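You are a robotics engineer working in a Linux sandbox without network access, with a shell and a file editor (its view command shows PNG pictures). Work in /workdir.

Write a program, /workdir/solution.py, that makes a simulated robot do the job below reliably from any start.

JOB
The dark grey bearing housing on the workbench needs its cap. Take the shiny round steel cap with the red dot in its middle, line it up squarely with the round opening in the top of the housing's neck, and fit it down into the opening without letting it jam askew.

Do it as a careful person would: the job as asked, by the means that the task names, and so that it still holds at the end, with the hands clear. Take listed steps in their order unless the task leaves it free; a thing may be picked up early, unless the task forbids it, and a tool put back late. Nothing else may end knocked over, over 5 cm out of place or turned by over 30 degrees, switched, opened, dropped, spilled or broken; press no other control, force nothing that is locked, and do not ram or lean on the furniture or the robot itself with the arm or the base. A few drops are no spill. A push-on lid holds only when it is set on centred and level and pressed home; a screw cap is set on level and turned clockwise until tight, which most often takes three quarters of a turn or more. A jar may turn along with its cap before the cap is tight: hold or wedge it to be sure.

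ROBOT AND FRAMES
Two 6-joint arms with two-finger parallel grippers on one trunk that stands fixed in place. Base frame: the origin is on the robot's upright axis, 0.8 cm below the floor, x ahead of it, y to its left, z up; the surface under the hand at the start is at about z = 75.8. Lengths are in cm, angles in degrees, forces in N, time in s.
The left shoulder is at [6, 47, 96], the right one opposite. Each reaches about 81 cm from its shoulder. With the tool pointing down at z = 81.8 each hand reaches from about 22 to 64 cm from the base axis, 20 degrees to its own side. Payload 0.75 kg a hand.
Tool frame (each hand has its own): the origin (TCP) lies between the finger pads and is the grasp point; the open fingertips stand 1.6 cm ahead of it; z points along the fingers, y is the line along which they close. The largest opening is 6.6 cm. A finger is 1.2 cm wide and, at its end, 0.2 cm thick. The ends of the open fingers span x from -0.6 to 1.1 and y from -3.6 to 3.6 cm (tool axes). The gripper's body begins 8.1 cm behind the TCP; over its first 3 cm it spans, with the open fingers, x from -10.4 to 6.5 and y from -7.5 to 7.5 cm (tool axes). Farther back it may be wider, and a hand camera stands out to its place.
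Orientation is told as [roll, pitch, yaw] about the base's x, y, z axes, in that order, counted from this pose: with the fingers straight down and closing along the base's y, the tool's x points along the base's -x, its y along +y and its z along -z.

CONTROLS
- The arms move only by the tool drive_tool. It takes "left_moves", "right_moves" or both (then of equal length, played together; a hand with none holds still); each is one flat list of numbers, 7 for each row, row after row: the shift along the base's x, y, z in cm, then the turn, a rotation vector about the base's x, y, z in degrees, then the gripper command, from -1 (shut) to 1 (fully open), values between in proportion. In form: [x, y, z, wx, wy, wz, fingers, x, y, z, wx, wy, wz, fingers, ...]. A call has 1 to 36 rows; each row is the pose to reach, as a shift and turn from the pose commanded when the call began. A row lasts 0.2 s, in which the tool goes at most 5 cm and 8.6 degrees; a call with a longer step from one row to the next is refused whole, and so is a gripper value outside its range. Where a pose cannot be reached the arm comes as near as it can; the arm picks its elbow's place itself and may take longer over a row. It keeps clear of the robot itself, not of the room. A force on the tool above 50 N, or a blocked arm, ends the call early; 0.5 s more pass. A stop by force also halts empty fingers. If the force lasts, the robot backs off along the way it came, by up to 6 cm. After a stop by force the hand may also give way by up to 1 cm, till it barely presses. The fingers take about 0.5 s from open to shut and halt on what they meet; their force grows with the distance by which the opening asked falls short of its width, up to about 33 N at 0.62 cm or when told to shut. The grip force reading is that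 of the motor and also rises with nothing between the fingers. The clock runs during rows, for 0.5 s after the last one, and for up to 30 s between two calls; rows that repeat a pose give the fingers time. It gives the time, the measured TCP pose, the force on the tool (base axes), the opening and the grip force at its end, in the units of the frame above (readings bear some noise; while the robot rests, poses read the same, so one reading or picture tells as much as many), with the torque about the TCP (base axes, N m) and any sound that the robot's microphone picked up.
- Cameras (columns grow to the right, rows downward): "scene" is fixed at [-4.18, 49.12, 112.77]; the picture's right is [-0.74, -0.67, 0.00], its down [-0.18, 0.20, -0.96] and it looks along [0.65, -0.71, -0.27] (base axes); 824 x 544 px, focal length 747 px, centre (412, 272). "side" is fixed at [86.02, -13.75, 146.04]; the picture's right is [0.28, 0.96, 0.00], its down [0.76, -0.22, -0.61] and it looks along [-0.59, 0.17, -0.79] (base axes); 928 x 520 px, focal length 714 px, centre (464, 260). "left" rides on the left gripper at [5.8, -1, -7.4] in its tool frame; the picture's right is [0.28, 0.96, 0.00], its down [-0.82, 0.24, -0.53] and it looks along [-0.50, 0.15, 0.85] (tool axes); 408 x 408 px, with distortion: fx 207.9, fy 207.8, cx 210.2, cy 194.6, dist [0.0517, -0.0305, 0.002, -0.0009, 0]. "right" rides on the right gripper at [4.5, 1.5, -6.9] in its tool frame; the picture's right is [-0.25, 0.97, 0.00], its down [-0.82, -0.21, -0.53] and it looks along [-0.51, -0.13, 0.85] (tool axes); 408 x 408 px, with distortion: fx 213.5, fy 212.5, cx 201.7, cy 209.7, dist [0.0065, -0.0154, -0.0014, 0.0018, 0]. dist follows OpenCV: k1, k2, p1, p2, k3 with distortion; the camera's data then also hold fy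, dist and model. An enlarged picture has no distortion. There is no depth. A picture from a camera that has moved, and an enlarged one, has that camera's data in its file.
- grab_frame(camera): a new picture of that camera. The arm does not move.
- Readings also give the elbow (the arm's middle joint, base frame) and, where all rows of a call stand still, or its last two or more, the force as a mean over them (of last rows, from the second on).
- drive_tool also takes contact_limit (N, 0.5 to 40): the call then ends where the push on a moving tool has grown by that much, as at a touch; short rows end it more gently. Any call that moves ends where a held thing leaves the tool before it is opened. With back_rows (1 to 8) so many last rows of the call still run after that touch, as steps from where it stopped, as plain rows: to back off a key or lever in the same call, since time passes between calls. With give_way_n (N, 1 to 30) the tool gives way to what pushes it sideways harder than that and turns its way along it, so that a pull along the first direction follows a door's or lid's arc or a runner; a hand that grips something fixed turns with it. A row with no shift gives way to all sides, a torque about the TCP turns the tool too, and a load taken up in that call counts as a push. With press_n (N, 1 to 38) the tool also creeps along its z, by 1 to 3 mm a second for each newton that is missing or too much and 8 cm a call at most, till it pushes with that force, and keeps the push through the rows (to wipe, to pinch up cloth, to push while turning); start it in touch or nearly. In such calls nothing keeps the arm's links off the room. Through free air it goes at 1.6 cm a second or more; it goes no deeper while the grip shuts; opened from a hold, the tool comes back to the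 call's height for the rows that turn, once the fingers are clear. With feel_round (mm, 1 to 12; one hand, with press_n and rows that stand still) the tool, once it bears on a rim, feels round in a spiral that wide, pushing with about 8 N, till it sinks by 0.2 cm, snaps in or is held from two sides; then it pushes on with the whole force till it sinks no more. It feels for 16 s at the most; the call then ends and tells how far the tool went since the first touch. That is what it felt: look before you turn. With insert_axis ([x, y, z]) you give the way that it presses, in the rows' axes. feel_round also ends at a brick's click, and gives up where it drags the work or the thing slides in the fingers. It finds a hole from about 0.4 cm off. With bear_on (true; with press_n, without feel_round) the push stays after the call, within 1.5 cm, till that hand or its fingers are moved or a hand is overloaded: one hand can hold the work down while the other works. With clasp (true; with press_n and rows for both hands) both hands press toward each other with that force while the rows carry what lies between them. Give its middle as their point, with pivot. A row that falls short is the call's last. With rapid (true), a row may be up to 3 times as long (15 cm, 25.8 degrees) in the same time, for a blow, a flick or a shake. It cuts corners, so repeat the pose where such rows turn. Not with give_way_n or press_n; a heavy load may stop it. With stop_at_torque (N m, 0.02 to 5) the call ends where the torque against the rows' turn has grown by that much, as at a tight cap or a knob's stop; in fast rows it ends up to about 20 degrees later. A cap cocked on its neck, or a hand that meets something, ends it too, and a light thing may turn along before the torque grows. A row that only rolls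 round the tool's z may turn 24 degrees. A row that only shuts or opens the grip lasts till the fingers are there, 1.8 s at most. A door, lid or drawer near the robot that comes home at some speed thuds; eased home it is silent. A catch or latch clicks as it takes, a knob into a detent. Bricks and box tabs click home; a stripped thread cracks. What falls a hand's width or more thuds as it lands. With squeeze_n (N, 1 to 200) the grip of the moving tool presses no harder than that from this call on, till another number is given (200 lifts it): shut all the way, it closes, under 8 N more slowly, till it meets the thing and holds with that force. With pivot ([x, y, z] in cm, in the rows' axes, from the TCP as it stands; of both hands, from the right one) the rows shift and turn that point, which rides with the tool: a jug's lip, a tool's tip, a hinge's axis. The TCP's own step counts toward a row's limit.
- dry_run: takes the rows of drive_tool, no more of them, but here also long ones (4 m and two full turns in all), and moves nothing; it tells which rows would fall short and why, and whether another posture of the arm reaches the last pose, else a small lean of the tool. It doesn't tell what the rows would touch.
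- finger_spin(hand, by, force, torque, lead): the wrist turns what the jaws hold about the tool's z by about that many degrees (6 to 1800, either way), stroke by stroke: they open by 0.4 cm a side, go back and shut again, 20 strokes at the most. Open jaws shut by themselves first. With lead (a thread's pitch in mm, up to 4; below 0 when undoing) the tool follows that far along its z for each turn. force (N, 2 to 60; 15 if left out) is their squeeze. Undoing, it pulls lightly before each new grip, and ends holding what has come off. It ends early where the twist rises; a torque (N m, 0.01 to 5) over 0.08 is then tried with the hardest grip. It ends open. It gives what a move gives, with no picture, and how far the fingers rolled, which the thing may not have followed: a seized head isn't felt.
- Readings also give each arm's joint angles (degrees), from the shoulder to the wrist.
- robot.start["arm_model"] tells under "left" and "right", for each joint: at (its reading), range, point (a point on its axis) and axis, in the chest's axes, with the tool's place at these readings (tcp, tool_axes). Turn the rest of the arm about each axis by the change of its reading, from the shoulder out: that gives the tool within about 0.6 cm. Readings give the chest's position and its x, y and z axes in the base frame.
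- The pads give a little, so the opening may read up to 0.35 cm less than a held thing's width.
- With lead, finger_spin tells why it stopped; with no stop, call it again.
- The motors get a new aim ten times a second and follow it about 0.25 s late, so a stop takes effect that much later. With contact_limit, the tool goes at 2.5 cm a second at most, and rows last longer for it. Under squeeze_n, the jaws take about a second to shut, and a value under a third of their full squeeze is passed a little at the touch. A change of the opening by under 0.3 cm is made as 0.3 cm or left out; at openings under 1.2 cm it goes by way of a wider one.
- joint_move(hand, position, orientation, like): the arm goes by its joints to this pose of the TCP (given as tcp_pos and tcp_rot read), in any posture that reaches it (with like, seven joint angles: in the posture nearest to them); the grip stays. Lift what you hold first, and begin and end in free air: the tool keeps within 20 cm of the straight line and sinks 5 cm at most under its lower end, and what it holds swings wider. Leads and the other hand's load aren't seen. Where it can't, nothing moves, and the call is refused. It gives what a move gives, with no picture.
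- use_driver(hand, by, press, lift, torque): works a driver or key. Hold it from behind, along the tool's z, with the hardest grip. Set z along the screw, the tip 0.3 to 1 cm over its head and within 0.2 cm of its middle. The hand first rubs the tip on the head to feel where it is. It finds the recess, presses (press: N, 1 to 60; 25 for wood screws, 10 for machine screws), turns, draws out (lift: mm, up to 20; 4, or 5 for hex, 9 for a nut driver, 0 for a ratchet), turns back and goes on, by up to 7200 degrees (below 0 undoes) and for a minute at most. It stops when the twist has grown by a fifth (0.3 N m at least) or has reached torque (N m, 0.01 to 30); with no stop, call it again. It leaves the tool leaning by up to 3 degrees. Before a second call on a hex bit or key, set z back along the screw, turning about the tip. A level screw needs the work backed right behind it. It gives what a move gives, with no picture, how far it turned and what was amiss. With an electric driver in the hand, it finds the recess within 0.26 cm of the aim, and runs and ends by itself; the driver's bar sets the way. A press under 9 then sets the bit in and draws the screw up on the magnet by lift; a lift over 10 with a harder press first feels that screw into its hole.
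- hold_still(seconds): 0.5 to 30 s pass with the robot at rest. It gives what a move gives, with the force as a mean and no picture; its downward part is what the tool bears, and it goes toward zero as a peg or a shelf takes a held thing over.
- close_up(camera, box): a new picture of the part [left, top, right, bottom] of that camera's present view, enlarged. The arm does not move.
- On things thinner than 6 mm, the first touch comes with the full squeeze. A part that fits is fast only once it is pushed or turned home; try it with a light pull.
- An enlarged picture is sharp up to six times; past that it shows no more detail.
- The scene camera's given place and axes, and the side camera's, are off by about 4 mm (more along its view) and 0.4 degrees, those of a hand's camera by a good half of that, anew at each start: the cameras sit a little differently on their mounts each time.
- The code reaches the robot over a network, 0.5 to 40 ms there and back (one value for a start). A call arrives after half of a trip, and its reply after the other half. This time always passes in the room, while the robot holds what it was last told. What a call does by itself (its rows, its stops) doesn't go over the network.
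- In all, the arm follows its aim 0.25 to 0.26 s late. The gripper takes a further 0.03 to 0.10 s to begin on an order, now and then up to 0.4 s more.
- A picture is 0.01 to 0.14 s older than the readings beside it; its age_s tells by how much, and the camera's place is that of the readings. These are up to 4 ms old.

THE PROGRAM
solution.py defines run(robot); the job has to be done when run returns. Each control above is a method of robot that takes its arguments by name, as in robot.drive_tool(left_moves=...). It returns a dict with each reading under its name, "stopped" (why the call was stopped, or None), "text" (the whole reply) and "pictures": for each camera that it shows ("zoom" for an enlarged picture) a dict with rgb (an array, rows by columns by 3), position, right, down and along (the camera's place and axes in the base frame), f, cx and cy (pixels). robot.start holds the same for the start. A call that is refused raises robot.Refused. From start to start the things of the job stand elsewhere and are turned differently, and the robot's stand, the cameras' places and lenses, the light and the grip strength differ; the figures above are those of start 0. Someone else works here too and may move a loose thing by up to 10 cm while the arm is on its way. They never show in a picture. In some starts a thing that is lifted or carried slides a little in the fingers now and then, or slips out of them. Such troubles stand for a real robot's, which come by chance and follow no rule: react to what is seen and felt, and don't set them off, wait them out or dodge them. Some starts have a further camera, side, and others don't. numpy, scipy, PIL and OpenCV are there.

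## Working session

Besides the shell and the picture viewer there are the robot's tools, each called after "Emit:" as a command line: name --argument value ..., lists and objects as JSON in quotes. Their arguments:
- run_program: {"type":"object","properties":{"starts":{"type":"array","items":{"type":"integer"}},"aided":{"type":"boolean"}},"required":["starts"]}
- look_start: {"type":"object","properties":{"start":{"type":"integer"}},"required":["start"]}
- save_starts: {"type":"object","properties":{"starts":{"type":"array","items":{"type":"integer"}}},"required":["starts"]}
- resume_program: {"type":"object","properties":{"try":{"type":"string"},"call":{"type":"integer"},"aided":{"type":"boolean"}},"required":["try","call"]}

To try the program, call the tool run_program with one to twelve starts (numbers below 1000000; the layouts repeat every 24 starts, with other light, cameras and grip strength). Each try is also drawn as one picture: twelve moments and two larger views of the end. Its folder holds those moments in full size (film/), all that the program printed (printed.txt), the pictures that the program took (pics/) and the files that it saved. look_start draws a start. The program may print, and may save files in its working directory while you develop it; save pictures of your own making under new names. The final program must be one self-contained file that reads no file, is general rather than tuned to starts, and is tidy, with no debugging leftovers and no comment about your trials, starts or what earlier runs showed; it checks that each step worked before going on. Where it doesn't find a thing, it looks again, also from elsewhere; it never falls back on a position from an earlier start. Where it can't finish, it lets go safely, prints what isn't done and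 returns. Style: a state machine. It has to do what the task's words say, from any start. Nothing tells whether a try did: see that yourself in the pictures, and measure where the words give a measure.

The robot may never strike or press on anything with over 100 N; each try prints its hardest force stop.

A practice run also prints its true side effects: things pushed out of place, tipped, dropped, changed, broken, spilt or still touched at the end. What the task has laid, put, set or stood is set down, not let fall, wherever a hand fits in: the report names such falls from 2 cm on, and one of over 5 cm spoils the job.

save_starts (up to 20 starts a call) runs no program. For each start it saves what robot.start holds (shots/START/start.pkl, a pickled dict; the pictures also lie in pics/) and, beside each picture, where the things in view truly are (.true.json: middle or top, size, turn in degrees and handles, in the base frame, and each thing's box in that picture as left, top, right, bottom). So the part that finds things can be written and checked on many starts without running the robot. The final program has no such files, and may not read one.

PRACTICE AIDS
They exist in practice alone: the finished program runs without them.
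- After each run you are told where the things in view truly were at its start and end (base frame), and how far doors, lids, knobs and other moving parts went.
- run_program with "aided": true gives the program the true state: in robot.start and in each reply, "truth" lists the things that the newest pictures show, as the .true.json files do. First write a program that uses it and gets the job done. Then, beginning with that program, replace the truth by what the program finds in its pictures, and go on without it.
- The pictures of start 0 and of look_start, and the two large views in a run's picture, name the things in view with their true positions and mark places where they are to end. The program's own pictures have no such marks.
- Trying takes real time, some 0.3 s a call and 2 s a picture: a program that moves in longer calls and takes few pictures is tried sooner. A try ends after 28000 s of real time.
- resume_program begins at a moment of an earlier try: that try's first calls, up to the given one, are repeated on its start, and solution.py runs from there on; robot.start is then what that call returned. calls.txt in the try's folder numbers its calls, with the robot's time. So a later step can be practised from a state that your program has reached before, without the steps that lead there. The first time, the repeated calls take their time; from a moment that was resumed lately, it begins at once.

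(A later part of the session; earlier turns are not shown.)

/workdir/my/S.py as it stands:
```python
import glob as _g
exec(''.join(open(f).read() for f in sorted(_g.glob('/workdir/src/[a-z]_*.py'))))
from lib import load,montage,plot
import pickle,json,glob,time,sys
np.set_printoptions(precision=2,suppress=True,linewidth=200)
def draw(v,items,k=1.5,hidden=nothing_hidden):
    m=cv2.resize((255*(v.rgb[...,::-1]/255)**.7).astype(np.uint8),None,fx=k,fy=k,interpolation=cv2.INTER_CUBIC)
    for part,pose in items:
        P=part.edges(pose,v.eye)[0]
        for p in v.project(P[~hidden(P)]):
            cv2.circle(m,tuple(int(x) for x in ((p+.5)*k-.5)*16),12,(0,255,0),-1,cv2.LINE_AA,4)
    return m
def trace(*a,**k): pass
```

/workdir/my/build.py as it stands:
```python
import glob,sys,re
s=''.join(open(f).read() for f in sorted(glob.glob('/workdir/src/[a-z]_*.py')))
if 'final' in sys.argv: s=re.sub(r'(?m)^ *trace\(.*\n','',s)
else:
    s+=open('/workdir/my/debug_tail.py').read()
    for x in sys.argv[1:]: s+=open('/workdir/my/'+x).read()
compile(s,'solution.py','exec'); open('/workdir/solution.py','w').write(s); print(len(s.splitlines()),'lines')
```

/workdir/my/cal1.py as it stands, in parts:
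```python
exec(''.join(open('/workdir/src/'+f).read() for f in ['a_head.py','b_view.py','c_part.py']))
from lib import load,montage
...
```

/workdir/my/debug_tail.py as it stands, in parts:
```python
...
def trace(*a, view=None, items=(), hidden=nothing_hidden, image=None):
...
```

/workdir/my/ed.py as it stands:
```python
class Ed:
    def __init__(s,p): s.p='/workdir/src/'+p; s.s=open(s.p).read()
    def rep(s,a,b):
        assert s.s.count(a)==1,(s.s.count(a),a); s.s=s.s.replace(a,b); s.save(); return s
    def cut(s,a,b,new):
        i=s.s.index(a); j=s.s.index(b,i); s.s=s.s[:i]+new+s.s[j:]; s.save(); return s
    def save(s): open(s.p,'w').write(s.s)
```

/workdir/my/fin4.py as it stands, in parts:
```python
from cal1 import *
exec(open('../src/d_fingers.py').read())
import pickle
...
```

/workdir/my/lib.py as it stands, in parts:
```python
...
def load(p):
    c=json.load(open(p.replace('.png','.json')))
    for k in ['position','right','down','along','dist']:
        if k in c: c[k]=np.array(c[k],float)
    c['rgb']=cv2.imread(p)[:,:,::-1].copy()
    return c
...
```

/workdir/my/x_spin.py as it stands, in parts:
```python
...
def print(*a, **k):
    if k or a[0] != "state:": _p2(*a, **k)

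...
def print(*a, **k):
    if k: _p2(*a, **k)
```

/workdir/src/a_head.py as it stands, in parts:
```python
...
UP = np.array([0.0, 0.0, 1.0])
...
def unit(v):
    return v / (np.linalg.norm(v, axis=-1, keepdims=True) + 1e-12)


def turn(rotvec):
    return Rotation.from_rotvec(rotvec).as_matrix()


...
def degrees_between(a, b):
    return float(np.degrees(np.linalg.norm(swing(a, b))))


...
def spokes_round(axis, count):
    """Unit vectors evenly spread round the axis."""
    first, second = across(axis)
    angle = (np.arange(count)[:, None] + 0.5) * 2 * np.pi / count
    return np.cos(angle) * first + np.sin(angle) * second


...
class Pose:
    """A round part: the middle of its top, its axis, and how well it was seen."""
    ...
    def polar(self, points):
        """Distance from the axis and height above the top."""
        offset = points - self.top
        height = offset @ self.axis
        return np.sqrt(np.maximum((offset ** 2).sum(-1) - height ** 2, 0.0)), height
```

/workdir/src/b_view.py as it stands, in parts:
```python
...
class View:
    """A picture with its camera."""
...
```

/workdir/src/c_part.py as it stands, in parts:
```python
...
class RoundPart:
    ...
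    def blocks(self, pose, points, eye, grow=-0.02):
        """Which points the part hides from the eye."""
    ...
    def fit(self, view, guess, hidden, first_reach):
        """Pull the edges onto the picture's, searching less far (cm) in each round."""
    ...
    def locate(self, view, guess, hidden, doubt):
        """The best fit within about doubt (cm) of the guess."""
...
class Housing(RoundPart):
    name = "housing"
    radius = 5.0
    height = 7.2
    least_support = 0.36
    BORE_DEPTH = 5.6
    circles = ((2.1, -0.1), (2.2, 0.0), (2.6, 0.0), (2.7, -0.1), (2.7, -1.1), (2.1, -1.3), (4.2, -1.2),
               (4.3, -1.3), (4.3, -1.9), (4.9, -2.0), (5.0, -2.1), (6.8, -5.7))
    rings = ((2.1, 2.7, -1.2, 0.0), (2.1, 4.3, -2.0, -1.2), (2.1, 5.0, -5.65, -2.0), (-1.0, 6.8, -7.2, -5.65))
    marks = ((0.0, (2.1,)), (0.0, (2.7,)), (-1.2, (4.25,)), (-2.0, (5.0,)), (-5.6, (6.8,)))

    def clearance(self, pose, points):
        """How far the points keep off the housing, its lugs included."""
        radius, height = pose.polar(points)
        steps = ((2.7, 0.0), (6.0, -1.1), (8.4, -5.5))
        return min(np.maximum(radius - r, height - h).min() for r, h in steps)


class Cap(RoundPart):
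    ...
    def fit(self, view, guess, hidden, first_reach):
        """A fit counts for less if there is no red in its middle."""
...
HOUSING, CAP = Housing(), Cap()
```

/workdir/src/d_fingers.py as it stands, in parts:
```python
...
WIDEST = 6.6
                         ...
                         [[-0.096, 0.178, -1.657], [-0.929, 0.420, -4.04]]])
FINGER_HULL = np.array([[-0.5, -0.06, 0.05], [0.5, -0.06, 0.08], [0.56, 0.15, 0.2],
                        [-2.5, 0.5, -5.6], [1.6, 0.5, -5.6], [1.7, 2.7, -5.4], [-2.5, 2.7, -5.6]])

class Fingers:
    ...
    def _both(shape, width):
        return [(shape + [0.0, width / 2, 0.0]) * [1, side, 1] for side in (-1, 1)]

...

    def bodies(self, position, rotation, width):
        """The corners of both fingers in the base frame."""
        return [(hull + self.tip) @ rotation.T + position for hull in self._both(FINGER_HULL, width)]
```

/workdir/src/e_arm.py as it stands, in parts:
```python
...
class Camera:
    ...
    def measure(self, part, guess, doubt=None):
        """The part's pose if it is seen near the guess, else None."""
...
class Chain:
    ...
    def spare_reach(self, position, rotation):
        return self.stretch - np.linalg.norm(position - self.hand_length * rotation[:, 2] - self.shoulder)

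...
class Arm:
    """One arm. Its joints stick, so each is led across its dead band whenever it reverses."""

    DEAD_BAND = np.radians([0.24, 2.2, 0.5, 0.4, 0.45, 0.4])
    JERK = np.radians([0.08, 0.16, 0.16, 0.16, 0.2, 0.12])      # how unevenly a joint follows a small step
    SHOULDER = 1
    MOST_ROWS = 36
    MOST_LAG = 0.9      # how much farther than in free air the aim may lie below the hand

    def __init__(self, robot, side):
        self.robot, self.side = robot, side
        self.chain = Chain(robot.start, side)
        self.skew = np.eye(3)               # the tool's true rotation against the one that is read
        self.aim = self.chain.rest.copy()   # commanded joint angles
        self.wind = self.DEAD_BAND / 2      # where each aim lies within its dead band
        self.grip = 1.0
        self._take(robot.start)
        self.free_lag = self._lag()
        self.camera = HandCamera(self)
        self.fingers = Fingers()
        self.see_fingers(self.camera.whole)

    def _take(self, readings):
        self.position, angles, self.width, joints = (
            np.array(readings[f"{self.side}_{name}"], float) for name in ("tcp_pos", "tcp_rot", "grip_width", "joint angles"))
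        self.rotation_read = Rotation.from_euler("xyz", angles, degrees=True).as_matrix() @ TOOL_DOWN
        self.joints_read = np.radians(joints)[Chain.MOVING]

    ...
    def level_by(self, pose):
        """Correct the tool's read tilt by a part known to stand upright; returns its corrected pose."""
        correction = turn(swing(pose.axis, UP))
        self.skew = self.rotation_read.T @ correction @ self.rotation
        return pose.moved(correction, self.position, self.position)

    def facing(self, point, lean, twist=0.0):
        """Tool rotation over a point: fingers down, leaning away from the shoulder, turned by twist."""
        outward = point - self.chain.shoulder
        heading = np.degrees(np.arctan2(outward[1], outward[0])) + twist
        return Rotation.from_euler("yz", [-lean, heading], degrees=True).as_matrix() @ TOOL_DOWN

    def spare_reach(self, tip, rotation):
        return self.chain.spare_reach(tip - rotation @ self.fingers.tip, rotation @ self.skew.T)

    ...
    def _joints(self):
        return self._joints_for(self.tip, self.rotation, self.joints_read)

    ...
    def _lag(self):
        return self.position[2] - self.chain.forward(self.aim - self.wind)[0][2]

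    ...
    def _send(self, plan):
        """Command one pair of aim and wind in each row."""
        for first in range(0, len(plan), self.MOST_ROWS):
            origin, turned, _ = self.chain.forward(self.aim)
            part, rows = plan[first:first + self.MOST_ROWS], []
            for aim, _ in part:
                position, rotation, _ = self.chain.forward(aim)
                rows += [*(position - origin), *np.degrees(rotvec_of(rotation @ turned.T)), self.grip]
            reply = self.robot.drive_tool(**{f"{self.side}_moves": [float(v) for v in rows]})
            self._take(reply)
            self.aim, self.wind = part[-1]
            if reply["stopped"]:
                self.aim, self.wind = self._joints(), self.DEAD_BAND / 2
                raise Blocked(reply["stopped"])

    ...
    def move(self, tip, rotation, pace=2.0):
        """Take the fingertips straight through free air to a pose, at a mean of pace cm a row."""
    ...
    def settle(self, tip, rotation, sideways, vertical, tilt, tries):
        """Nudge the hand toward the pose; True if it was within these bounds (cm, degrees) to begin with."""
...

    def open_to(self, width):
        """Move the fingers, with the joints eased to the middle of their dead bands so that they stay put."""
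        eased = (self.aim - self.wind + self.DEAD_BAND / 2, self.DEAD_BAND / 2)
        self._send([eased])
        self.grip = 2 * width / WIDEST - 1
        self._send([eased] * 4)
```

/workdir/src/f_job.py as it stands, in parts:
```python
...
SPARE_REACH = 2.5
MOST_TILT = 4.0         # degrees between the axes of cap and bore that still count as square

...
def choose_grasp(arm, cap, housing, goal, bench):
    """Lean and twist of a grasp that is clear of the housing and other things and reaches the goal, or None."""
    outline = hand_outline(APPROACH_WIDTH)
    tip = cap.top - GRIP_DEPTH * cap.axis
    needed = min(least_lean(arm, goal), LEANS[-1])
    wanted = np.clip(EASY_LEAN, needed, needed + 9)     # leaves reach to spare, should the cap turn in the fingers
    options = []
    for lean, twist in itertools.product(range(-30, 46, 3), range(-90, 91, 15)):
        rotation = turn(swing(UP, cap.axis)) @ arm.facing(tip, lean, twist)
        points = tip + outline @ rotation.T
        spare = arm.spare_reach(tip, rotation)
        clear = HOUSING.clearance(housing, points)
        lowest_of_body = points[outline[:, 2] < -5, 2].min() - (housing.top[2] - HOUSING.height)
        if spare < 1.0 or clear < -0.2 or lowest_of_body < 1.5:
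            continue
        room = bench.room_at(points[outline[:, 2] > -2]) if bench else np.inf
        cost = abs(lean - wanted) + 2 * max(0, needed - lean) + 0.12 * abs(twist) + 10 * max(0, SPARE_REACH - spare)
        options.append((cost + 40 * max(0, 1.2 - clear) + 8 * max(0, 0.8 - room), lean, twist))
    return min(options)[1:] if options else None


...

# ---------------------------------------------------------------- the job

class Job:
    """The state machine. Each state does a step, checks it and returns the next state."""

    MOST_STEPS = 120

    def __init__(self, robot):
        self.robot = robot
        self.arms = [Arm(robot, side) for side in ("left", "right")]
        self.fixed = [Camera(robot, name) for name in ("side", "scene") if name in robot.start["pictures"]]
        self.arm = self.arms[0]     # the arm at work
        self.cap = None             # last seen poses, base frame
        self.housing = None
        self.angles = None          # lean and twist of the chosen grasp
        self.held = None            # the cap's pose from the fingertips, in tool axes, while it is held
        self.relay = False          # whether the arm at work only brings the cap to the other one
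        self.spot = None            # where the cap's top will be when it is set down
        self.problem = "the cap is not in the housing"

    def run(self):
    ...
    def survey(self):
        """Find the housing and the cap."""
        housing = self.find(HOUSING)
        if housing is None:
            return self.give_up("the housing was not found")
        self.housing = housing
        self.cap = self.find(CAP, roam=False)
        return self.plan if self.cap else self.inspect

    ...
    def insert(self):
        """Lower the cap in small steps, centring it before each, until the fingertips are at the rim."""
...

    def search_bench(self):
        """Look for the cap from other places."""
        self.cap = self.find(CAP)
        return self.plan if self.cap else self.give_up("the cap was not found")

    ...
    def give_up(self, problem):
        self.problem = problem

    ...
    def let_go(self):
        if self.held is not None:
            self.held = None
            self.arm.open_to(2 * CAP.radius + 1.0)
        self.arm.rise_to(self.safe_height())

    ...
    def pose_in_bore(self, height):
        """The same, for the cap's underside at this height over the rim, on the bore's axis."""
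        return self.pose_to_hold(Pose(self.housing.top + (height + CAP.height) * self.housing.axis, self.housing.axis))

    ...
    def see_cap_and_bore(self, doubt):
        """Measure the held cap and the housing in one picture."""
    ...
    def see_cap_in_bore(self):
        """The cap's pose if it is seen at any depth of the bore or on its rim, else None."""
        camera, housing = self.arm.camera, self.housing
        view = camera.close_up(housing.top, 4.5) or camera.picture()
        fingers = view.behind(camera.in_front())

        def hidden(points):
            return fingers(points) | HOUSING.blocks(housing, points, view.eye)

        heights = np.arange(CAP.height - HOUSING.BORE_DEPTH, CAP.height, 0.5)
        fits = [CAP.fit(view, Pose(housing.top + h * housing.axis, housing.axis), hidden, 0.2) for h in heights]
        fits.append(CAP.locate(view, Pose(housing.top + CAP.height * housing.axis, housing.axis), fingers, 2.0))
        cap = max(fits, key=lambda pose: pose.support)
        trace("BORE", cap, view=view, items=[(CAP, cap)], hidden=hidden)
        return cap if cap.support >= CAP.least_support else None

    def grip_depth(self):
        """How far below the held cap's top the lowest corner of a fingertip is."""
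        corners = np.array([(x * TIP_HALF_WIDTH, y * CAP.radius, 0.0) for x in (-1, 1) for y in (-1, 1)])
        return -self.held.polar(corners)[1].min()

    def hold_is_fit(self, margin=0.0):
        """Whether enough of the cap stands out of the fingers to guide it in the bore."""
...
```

View /workdir/my/a.jpg

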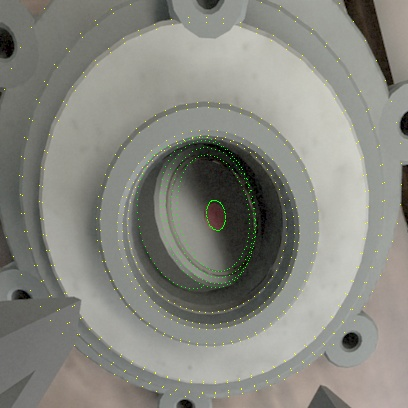

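```bash
cd /workdir; cat > my/t6.py <<'E'
import sys,json,time; sys.path.insert(0,'/workdir/my')
from S import *
d='/workdir/runs/018_start118/pics/'
def V(n):
    p=json.load(open(d+n+'.json')); p['rgb']=cv2.imread(d+n+'.png')[...,::-1]; return View(p)
v=V('161_zoom'); print(v.eye,v.axes)
fits=[HOUSING.locate(v,Pose(np.array([44.3,5.1,82.3]),unit(np.array([a,b,1]))),nothing_hidden,1.5) for a in(-.08,0,.08) for b in (-.08,0,.08)]
for f in fits: print(f)
f=max(fits,key=lambda p:p.support)
cv2.imwrite('/workdir/my/a.jpg',draw(v,[(HOUSING,f)],2))
E
python3 my/t6.py; for d in runs/018_*; do grep -B1 BORE $d/log.txt | cut -d' ' -f2- | sed 's/measure//; s/housing//; s/  */ /g' | tr '\n' ' '; echo; done
```

```text
[44.62  5.97 95.16] [[ 0.88 -0.47  0.08]
 [-0.45 -0.75  0.48]
 [-0.17 -0.46 -0.87]]
Pose(top=array([44.55,  4.92, 82.32]), axis=array([-0.06, -0.11,  0.99]), support=0.3903591540500924)
Pose(top=array([44.56,  4.94, 82.3 ]), axis=array([-0.03, -0.05,  1.  ]), support=0.5274196392219056)
Pose(top=array([44.56,  4.94, 82.3 ]), axis=array([-0.03, -0.05,  1.  ]), support=0.5268409421758053)
Pose(top=array([44.56,  4.94, 82.3 ]), axis=array([-0.03, -0.05,  1.  ]), support=0.5246787765581129)
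Pose(top=array([44.56,  4.94, 82.3 ]), axis=array([-0.03, -0.05,  1.  ]), support=0.5275305267032344)
Pose(top=array([44.56,  4.94, 82.3 ]), axis=array([-0.03, -0.05,  1.  ]), support=0.5290990903320976)
Pose(top=array([44.58,  4.92, 82.34]), axis=array([ 0.04, -0.11,  0.99]), support=0.38239506960653125)
Pose(top=array([44.56,  4.94, 82.3 ]), axis=array([-0.03, -0.05,  1.  ]), support=0.5265789121016856)
Pose(top=array([44.6 ,  4.97, 82.23]), axis=array([0.06, 0.02, 1.  ]), support=0.35694719080976306)
 left P([47.99 12.97 81.65] [-0.014 -0.018 1. ] s0.50) #54 BORE P([48.07 13.08 77.24] [-0.009 -0.026 1. ] s0.80) #55 
 left P([32.94 9.55 83.09] [ 0.031 -0.011 0.999] s0.52) #37 BORE P([32.72 9.58 78.77] [ 0.084 -0.023 0.996] s0.76) #38 
 left P([46.99 1.86 81.95] [0.034 0.067 0.997] s0.46) #34 BORE P([46.79 1.61 77.58] [0.057 0.062 0.996] s0.68) #35 
 left P([44.29 5.14 82.3 ] [ 0.019 -0.084 0.996] s0.53) #61 BORE P([44.51 5.29 82.04] [ 0.122 -0.092 0.988] s0.37) #62 
 left P([49.22 4.37 82.65] [-0.023 -0.008 1. ] s0.59) #64 BORE P([49.26 4.42 78.3 ] [-0.004 -0.047 0.999] s0.84) #65 
 left P([51.72 10.53 83.44] [ 0.022 -0.134 0.991] s0.61) #68 BORE P([51.63 11.14 79.07] [ 0.026 -0.126 0.992] s0.80) #69 
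 left P([41.7 5.74 82.49] [-0.017 0.017 1. ] s0.50) #43 BORE P([41.81 5.7 78.14] [-0.001 0.121 0.993] s0.73) #44 
 left P([47.92 8.65 82.15] [-0.019 0.066 0.998] s0.53) #51 BORE P([47.94 8.42 77.83] [-0.102 0.197 0.975] s0.69) #52 
 left P([47.63 14.76 81.6 ] [-0.007 -0.005 1. ] s0.58) #47 BORE P([47.66 14.73 77.21] [ 0.015 -0.025 1. ] s0.90) #48 
 left P([40.41 17.35 82.74] [0.013 0.014 1. ] s0.46) #33 BORE P([40.33 17.27 78.35] [0.04 0.014 0.999] s0.79) #34 
 left P([34.14 11.73 82.85] [-0.006 -0.003 1. ] s0.54) #83 BORE P([34.07 11.77 78.53] [-0.14 -0.016 0.99 ] s0.76) #84 
 left P([48.35 9.19 82.06] [0.061 0.01 0.998] s0.43) #63 BORE P([48.03 9.22 77.71] [0.077 0.031 0.997] s0.66) #64 
```

View /workdir/my/a.jpg

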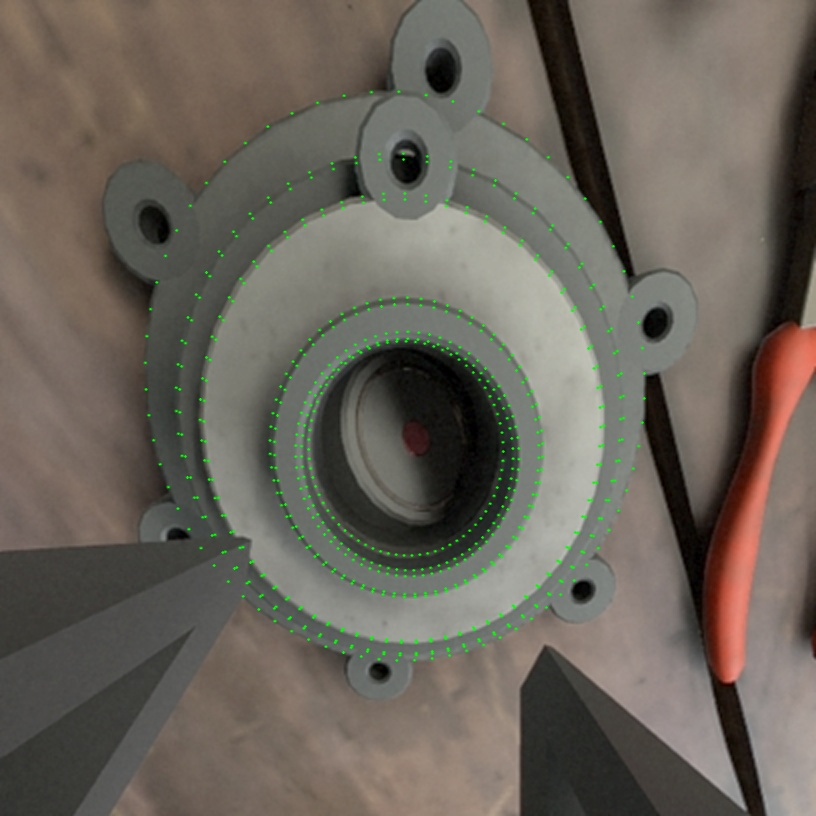

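```bash
cd /workdir/my; cp -r ../src ../my/src_018; python3 - <<'E'
from ed import Ed
c=Ed('c_part.py')
c.rep('''        """How far the points keep off the housing, its lugs included."""
        radius, height = pose.polar(points)
        steps = ((2.7, 0.0), (6.0, -1.1), (8.4, -5.5))
        return min(np.maximum(radius - r, height - h).min() for r, h in steps)
''','''        """How far the points, round the housing or in its bore, keep off it and its lugs."""
        radius, height = pose.polar(points)
        steps = ((2.7, 0.0), (6.0, -1.1), (8.4, -5.5))
        outside = np.min([np.maximum(radius - r, height - h) for r, h in steps], axis=0)
        return np.maximum(outside, self.BORE_RADIUS - radius).min()
''').rep("    BORE_DEPTH = 5.6\n","    BORE_RADIUS = 2.1\n    BORE_DEPTH = 5.6\n")
e=Ed('e_arm.py')
e.rep("        self.grip = 1.0\n","        self.grip, self.squeeze = 1.0, self.FIRM\n")
e.rep("    MOST_ROWS = 36\n","    MOST_ROWS = 36\n    FIRM, LIGHT = 200, 4    # squeeze, N\n")
e.rep('''self.robot.drive_tool(**{f"{self.side}_moves": [float(v) for v in rows]})''','''self.robot.drive_tool(squeeze_n=self.squeeze, **{f"{self.side}_moves": [float(v) for v in rows]})''')
e.cut("    def open_to(self, width):","\n\n",'''    def open_to(self, width):
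        """Move the fingers. Joints and grip are eased first, so that neither hand nor cap springs away."""
        eased = (self.aim - self.wind + self.DEAD_BAND / 2, self.DEAD_BAND / 2)
        self.squeeze = self.LIGHT if width else self.FIRM
        self._send([eased] * 3)
        self.grip = 2 * width / WIDEST - 1
        self._send([eased] * 4)''')
j=Ed('f_job.py')
j.rep("MOST_TILT = 4.0 ","ROBOT_FRONT = 17.5      # the hand stays ahead of this x, clear of the robot's own frame\nMOST_TILT = 4.0 ")
j.rep('''        cost = abs(lean - wanted) + 2 * max(0, needed - lean) + 0.12 * abs(twist) + 10 * max(0, SPARE_REACH - spare)
        options.append((cost + 40 * max(0, 1.2 - clear) + 8 * max(0, 0.8 - room), lean, twist))
''','''        eye = tip + rotation @ (arm.camera.mount_place - arm.fingers.tip)
        unseen = HOUSING.blocks(housing, cap.top + spokes_round(cap.axis, 12), eye, grow=0.3).mean()
        cost = abs(lean - wanted) + 2 * max(0, needed - lean) + 0.12 * abs(twist) + 10 * max(0, SPARE_REACH - spare)
        cost += 40 * max(0, 1.2 - clear) + 8 * max(0, 0.8 - room) + 15 * max(0, ROBOT_FRONT - points[:, 0].min())
        options.append((cost + 150 * unseen, lean, twist))
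''')
j.rep('''

# ---------------------------------------------------------------- the job
''','''

def leaning_cap(housing, low_side, tilt):
    """The pose of a cap that stands on its edge on the bore's floor, tilted (degrees) down toward low_side."""
    sine, cosine = np.sin(np.radians(tilt)), np.cos(np.radians(tilt))
    axis = cosine * housing.axis + sine * low_side
    middle = housing.top + (CAP.radius * sine + CAP.height / 2 * cosine - HOUSING.BORE_DEPTH) * housing.axis
    return Pose(middle + CAP.height / 2 * axis, axis)


def high_spot(cap):
    """The place on a tilted cap's top, near its highest edge, where a fingertip can press it."""
    return cap.top + 0.75 * CAP.radius * unit(UP - cap.axis[2] * cap.axis)


def choose_finger(arm, housing, spot):
    """Tool rotation, and the offset of one open finger's tip, with which that finger best reaches into the bore."""
    edges = arm.fingers.long_edges(WIDEST)
    options = []
    for lean, twist, side in itertools.product(range(-12, 31, 3), range(-120, 121, 10), (-1, 1)):
        rotation = arm.facing(spot, lean) @ turn(np.radians(twist) * UP)
        finger = side * WIDEST / 2 * rotation[:, 1]
        clear = HOUSING.clearance(housing, spot - finger + edges @ rotation.T)
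        cost = 0.2 * abs(lean) + 0.03 * abs(twist) + 100 * max(0, 1.2 - arm.spare_reach(spot - finger, rotation))
        options.append((cost - 60 * clear, rotation, finger))
    return min(options, key=lambda option: option[0])[1:]


# ---------------------------------------------------------------- the job
''')
j.rep("    MOST_STEPS = 120\n","    MOST_STEPS = 120\n    MOST_PUSHES = 4\n")
j.rep('''        self.problem = "the cap is not in the housing"
''','''        self.pushes = 0             # how often a leaning cap has been pressed
        self.problem = "the cap is not in the housing"
''')
j.cut('''        self.housing = housing
        self.cap = self.see_cap_in_bore()''',"    def search_bench",'''        self.housing = arm.level_by(housing)
        self.cap = self.see_cap_in_bore()
        if self.cap is None:
            return self.search_bench
        height = self.housing.polar(self.cap.top)[1]
        trace("RESULT", height, degrees_between(self.cap.axis, UP))
        if height < CAP.height - HOUSING.BORE_DEPTH + 0.4 and degrees_between(self.cap.axis, UP) < 16.0:
            self.problem = None
            return None
        return self.plan if height > 0.3 else self.press_flat

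    def press_flat(self):
        """The cap leans in the bore: press its high side down with one fingertip."""
        if self.pushes == self.MOST_PUSHES:
            return self.give_up("the cap is askew in the bore")
        self.pushes += 1
        arm = self.arm
        low_side = unit(self.cap.axis * [1, 1, 0])
        tilts = np.linspace(degrees_between(self.cap.axis, UP) + 12, 15, 4)
        way = [high_spot(leaning_cap(self.housing, low_side, tilt)) - self.housing.top for tilt in tilts]
        rotation, finger = choose_finger(arm, self.housing, self.housing.top + way[-1])
        arm.grip = 1.0
        for height in (3.0, 0.8):
            arm.move(self.housing.top + height * UP - finger, rotation)
            housing = arm.camera.measure(HOUSING, self.housing)
            if housing is None:
                return self.look_for_cap
            self.housing = arm.level_by(housing)
        for spot in way:
            arm.move(self.housing.top + spot - finger, rotation, pace=0.4)
            arm.settle(self.housing.top + spot - finger, rotation, sideways=0.2, vertical=0.25, tilt=2.5, tries=4)
            trace("PUSH", spot, arm.tip + finger - self.housing.top, truth_now(self.robot, arm))
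        return self.inspect

''')
j.cut("        cap = max(fits, key=lambda pose: pose.support)\n        trace(\"BORE\"","    def grip_depth",'''        cap = max(fits, key=lambda pose: pose.support)
        trace("BORE", cap, view=view, items=[(CAP, cap)], hidden=hidden)
        if cap.support >= CAP.least_support:
            return cap
        guesses = [leaning_cap(housing, side, tilt) for side in spokes_round(housing.axis, 12) for tilt in (30, 45, 60)]
        cap = max((CAP.fit(view, guess, hidden, 0.25) for guess in guesses), key=lambda pose: pose.support)
        trace("LEAN", cap, truth_now(self.robot, self.arm), view=view, items=[(CAP, cap)], hidden=hidden)
        return cap if cap.support >= CAP.least_support / 2 else None     # its low half lies in the dark

''')
f=Ed('d_fingers.py')
f.rep('''    def bodies(self''','''    def long_edges(self, width):
        """Points along both fingers' long edges, from between the fingertips, in tool axes."""
        return np.concatenate(self._both(np.linspace(FINGER_HULL[:4], FINGER_HULL[4:], 29).reshape(-1, 3), width))

    def bodies(self''').rep("[0.56, 0.15, 0.2],\n","[0.56, 0.15, 0.2], [-0.5, 0.15, 0.0],\n")
E
cat >> debug_tail.py <<'E'
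def truth_now(robot, arm):
    if "truth" not in robot.start: return None
    r = robot.grab_frame(camera=arm.side)
    return [(t["centre"], t["tilt"]) for t in r["truth"] if t["name"] == "steel cap"], _link[0][arm.side + "_ft_force"]
E
cat > t7.py <<'E'
import sys; sys.path.insert(0,'/workdir/my')
from S import *
class R: start=pickle.load(open('/workdir/shots/118/start.pkl','rb'))
arm=Arm(R,'left')
for top in ([44.2,4.7,82.2],[51.3,10.2,82.5],[33,8,82.5],[49.1,4.1,82.5]):
    h=Pose(np.array(top),UP); out=[]
    for side in spokes_round(UP,8):
        spot=high_spot(leaning_cap(h,side,15)); r,f=choose_finger(arm,h,spot)
        s2=high_spot(leaning_cap(h,side,25))
        E=arm.fingers.long_edges(WIDEST)@r.T-f
        out.append('%.2f/%.2f(%d)'%(HOUSING.clearance(h,spot+E),HOUSING.clearance(h,s2+E),degrees_between(r[:,2],-UP)))
    print(top,*out)
E
python3 t7.py
```

```text
[44.2, 4.7, 82.2] 0.23/0.41(2) 0.28/0.42(2) 0.25/0.38(0) 0.27/0.38(0) 0.24/0.37(0) 0.30/0.40(2) 0.13/0.25(5) 0.18/0.29(5)
[51.3, 10.2, 82.5] 0.26/0.35(5) 0.26/0.37(0) 0.25/0.39(0) 0.27/0.40(0) 0.24/0.37(0) 0.29/0.42(2) 0.13/0.22(8) -0.01/0.10(8)
[33, 8, 82.5] 0.26/0.37(5) 0.31/0.41(2) 0.26/0.41(0) 0.27/0.39(2) 0.25/0.39(0) 0.25/0.37(0) 0.25/0.41(0) 0.25/0.41(0)
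[49.1, 4.1, 82.5] 0.23/0.31(14) 0.20/0.38(2) 0.28/0.40(0) 0.27/0.40(0) 0.20/0.39(2) 0.23/0.30(14) 0.04/0.17(23) 0.04/0.17(23)
```

```bash
cd /workdir; cat > my/x_resume.py <<'E'


def run(robot):
    class Proxy:
        start = dict(pickle.load(open("/workdir/shots/118/start.pkl", "rb")), truth=[])
        def __getattr__(self, n): return getattr(robot, n)
    job = Job(Proxy())
    r = robot.hold_still(seconds=0.5)
    for arm in job.arms:
        arm._take(r); arm.aim = arm._joints(); arm.free_lag = arm._lag(); arm.grip = min(1, 2 * arm.width / WIDEST - 1)
    job.run()
E
python3 my/build.py x_resume.py
```

```text
1327 lines
```

Emit:
resume_program --try "018_start118" --call 137 --aided true

```text
start 118: the program ran to its end; ended at 178 s after 46 calls; force stops 0; side effects: none; picture: runs/033_start118/film.png
truly, at the start (base frame, cm): steel cap middle [49.1, -15.4, 75.6], turned 90.0 degrees; bearing housing bore top [44.2, 4.7, 76.6], turned 89.0 degrees; bearing housing middle [44.2, 4.7, 78.6], turned 89.0 degrees; combination pliers middle [55.0, 0.5, 75.7], turned 74.0 degrees; combination pliers handle middle [56.8, 0.1, 75.7], turned to 0.0 degrees (shut 0.0, open 32.0); steel hammer middle [54.8, 24.1, 76.5], turned 90.0 degrees; bent washer middle [62.8, 17.8, 75.3], turned 140.0 degrees; bent washer's raised half middle [63.8, 16.9, 75.3], turned to 0.0 degrees (shut 0.0, open 30.0); tied copper hank middle [70.4, -10.8, 76.5], turned 101.0 degrees; tied copper hank middle [69.4, 11.9, 76.2], turned 86.0 degrees
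truly, at the end (base frame, cm): steel cap middle [44.2, 4.8, 77.2], turned 125.0 degrees; bearing housing bore top [44.2, 4.7, 76.6], turned 89.0 degrees; steel hammer middle [54.8, 24.1, 76.5], turned 90.0 degrees; bearing housing middle [44.2, 4.7, 78.6], turned 89.0 degrees; long screwdriver middle [59.6, -40.6, 76.0], turned 94.0 degrees; bent washer middle [62.8, 17.8, 75.3], turned 140.0 degrees
truly, parts that move: combination pliers handle turns from 0 (shut) to 32 (open) degrees: 0 at the start, 0 to 0 on the way, 0 at the end; bent washer's raised half turns from 0 (shut) to 30 (open) degrees: 0 at the start, 0 to 0 on the way, 0 at the end
survey inspec press_ inspec Done: the cap lies level at the bottom of the bore.
```

```bash
cd /workdir; grep -v "nudge\|measure s" $(ls -d runs/*_start118 | tail -1)/log.txt | cut -c1-150 | head -50
```

```text
127.9 STATE survey 
127.9 measure left cap P([45.81  4.4  76.21] [ 0.272 -0.032  0.962] s0.18) #8
127.9 measure left cap P([62.81 16.16 77.59] [-0.032  0.005  0.999] s0.28) #9
127.9 measure left cap P([ 71.1  -21.25  76.93] [0.013 0.048 0.999] s0.33) #10
127.9 measure right cap P([ 77.68 -23.76  75.37] [-0.008  0.025  1.   ] s0.12) #11
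127.9 measure right cap P([71.98 -8.97 76.6 ] [0.023 0.055 0.998] s0.17) #12
127.9 measure right cap P([64.68 10.47 77.97] [-0.025 -0.021  0.999] s0.22) #13
127.9 STATE inspect 
134.2 move left [44.16  4.79 85.87] [ 0.08 -0.26  1.06] [-1.18 -0.72 -0.31] -0.18 
141.1 move left [42.9   3.35 85.62] [-0.01  0.15  0.29] [0.39 4.4  0.82] 0.11 
141.1 measure left housing P([44.53  4.98 82.28] [-0.031 -0.042  0.999] s0.53) #14
141.1 BORE P([44.71  4.89 81.85] [0.209 0.037 0.977] s0.35) #15
141.1 LEAN P([44.66  4.77 78.59] [0.641 0.007 0.768] s0.70) ((((44.10 4.70 78.20) 40)) (-19.50 27.60 -3.00)) #16
141.1 RESULT -3.56 39.84 
141.1 STATE press_flat 
148.7 move left [41.3   3.56 85.21] [-0.03 -0.04 -0.27] [-0.9  -3.81  0.6 ] 0.13 
148.7 measure left housing P([44.75  4.55 82.24] [-0.064 -0.002  0.998] s0.54) #17
150.6 move left [41.39  3.34 82.89] [-0.07  0.28  0.04] [ 0.07 -0.35 -0.22] 0.16 
150.6 measure left housing P([44.46  4.58 82.04] [ 0.001 -0.     1.   ] s0.57) #18
153.6 move left [40.93  3.38 80.  ] [-0.05  0.14  0.18] [-0.08 -0.35  0.19] 0.37 
154.3 PUSH [-0.45 -0.   -2.11] [-0.61 -0.   -2.21] ((((44.10 4.70 78.20) 40)) (2.70 -2.90 4.00)) 
155.5 move left [40.61  3.38 79.66] [ 0.11  0.19 -0.12] [ 0.22 -0.01  0.11] 0.14 
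156.2 PUSH [-0.77 -0.01 -2.45] [-0.76  0.05 -2.5 ] ((((44.10 4.70 78.20) 40)) (-16.40 22.30 0.40)) 
157.5 move left [40.33  3.37 79.17] [ 0.25 -0.28  0.43] [-0.49 -0.4  -0.1 ] 0.54 
159.1 PUSH [-1.06 -0.01 -2.93] [-1.11 -0.03 -2.81] ((((44.20 4.80 77.20) 0)) (11.80 -14.30 -0.90)) 
160.4 move left [40.09  3.37 78.57] [-0.19  0.3  -0.51] [ 0.11  0.26 -0.07] 0.40 
161.3 PUSH [-1.29 -0.01 -3.54] [-1.44  0.17 -3.75] ((((44.20 4.80 77.20) 0)) (-16.40 23.10 0.60)) 
161.3 STATE inspect 
163.1 move left [39.94  3.55 85.54] [ 0.21 -0.45 -0.07] [-0.15 -0.17  0.19] 0.06 
168.8 move left [43.15  3.23 85.29] [ 0.23 -0.06  0.66] [0.69 3.42 0.05] 0.63 
168.8 measure left housing P([44.27  5.09 82.26] [ 0.023 -0.061  0.998] s0.53) #19
168.8 BORE P([44.39  4.81 77.83] [-0.034 -0.05   0.998] s0.74) #20
168.8 RESULT -4.33 3.44 
177.7 move left [30.   29.15 99.99] [-0.79  1.12 -0.41] [ 0.69 -5.14  0.99] 2.22 
```

```bash
cd /workdir; cat > my/x_jam.py <<'E'


_insert = Job.insert; _done = []
def insert(self):
    if _done: return _insert(self)
    _done.append(1)
    arm = self.arm; rng = np.random.default_rng()
    self.see_cap_and_bore(0.8)
    best = None
    for _ in range(200):
        tilt = rng.uniform(33, 52) * rng.choice([-1, -1, -1, 1]); spin = rng.uniform(-70, 70)
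        rot = turn(np.radians(spin) * UP) @ self.pose_in_bore(0)[1] @ turn([0, -np.radians(tilt), 0])
        tip = self.housing.top + 1.0 * UP - rot @ (self.held.top - 0.6 * self.held.axis)
        if arm.spare_reach(tip + 2 * UP, rot) > 1.2 and degrees_between(rot[:, 2], -UP) < 52: break
    arm.move(tip + 2 * UP, rot, pace=0.8)
    for h in (2.2, 1.6, 1.2, 0.9):
        if self.see_cap_and_bore(1.5) and h > 2: self.housing = arm.level_by(self.housing)
        tip = self.housing.top + h * UP - rot @ (self.held.top - 0.6 * self.held.axis)
        try: arm.settle(tip, rot, 0.08, 0.2, 2.5, 8)
        except Blocked: break
    trace("JAM", tilt, spin, truth_now(self.robot, arm))
    self.let_go()
    trace("JAM", truth_now(self.robot, arm))
    return self.inspect
Job.insert = insert
E
python3 my/build.py x_jam.py
```

```text
1341 lines
```

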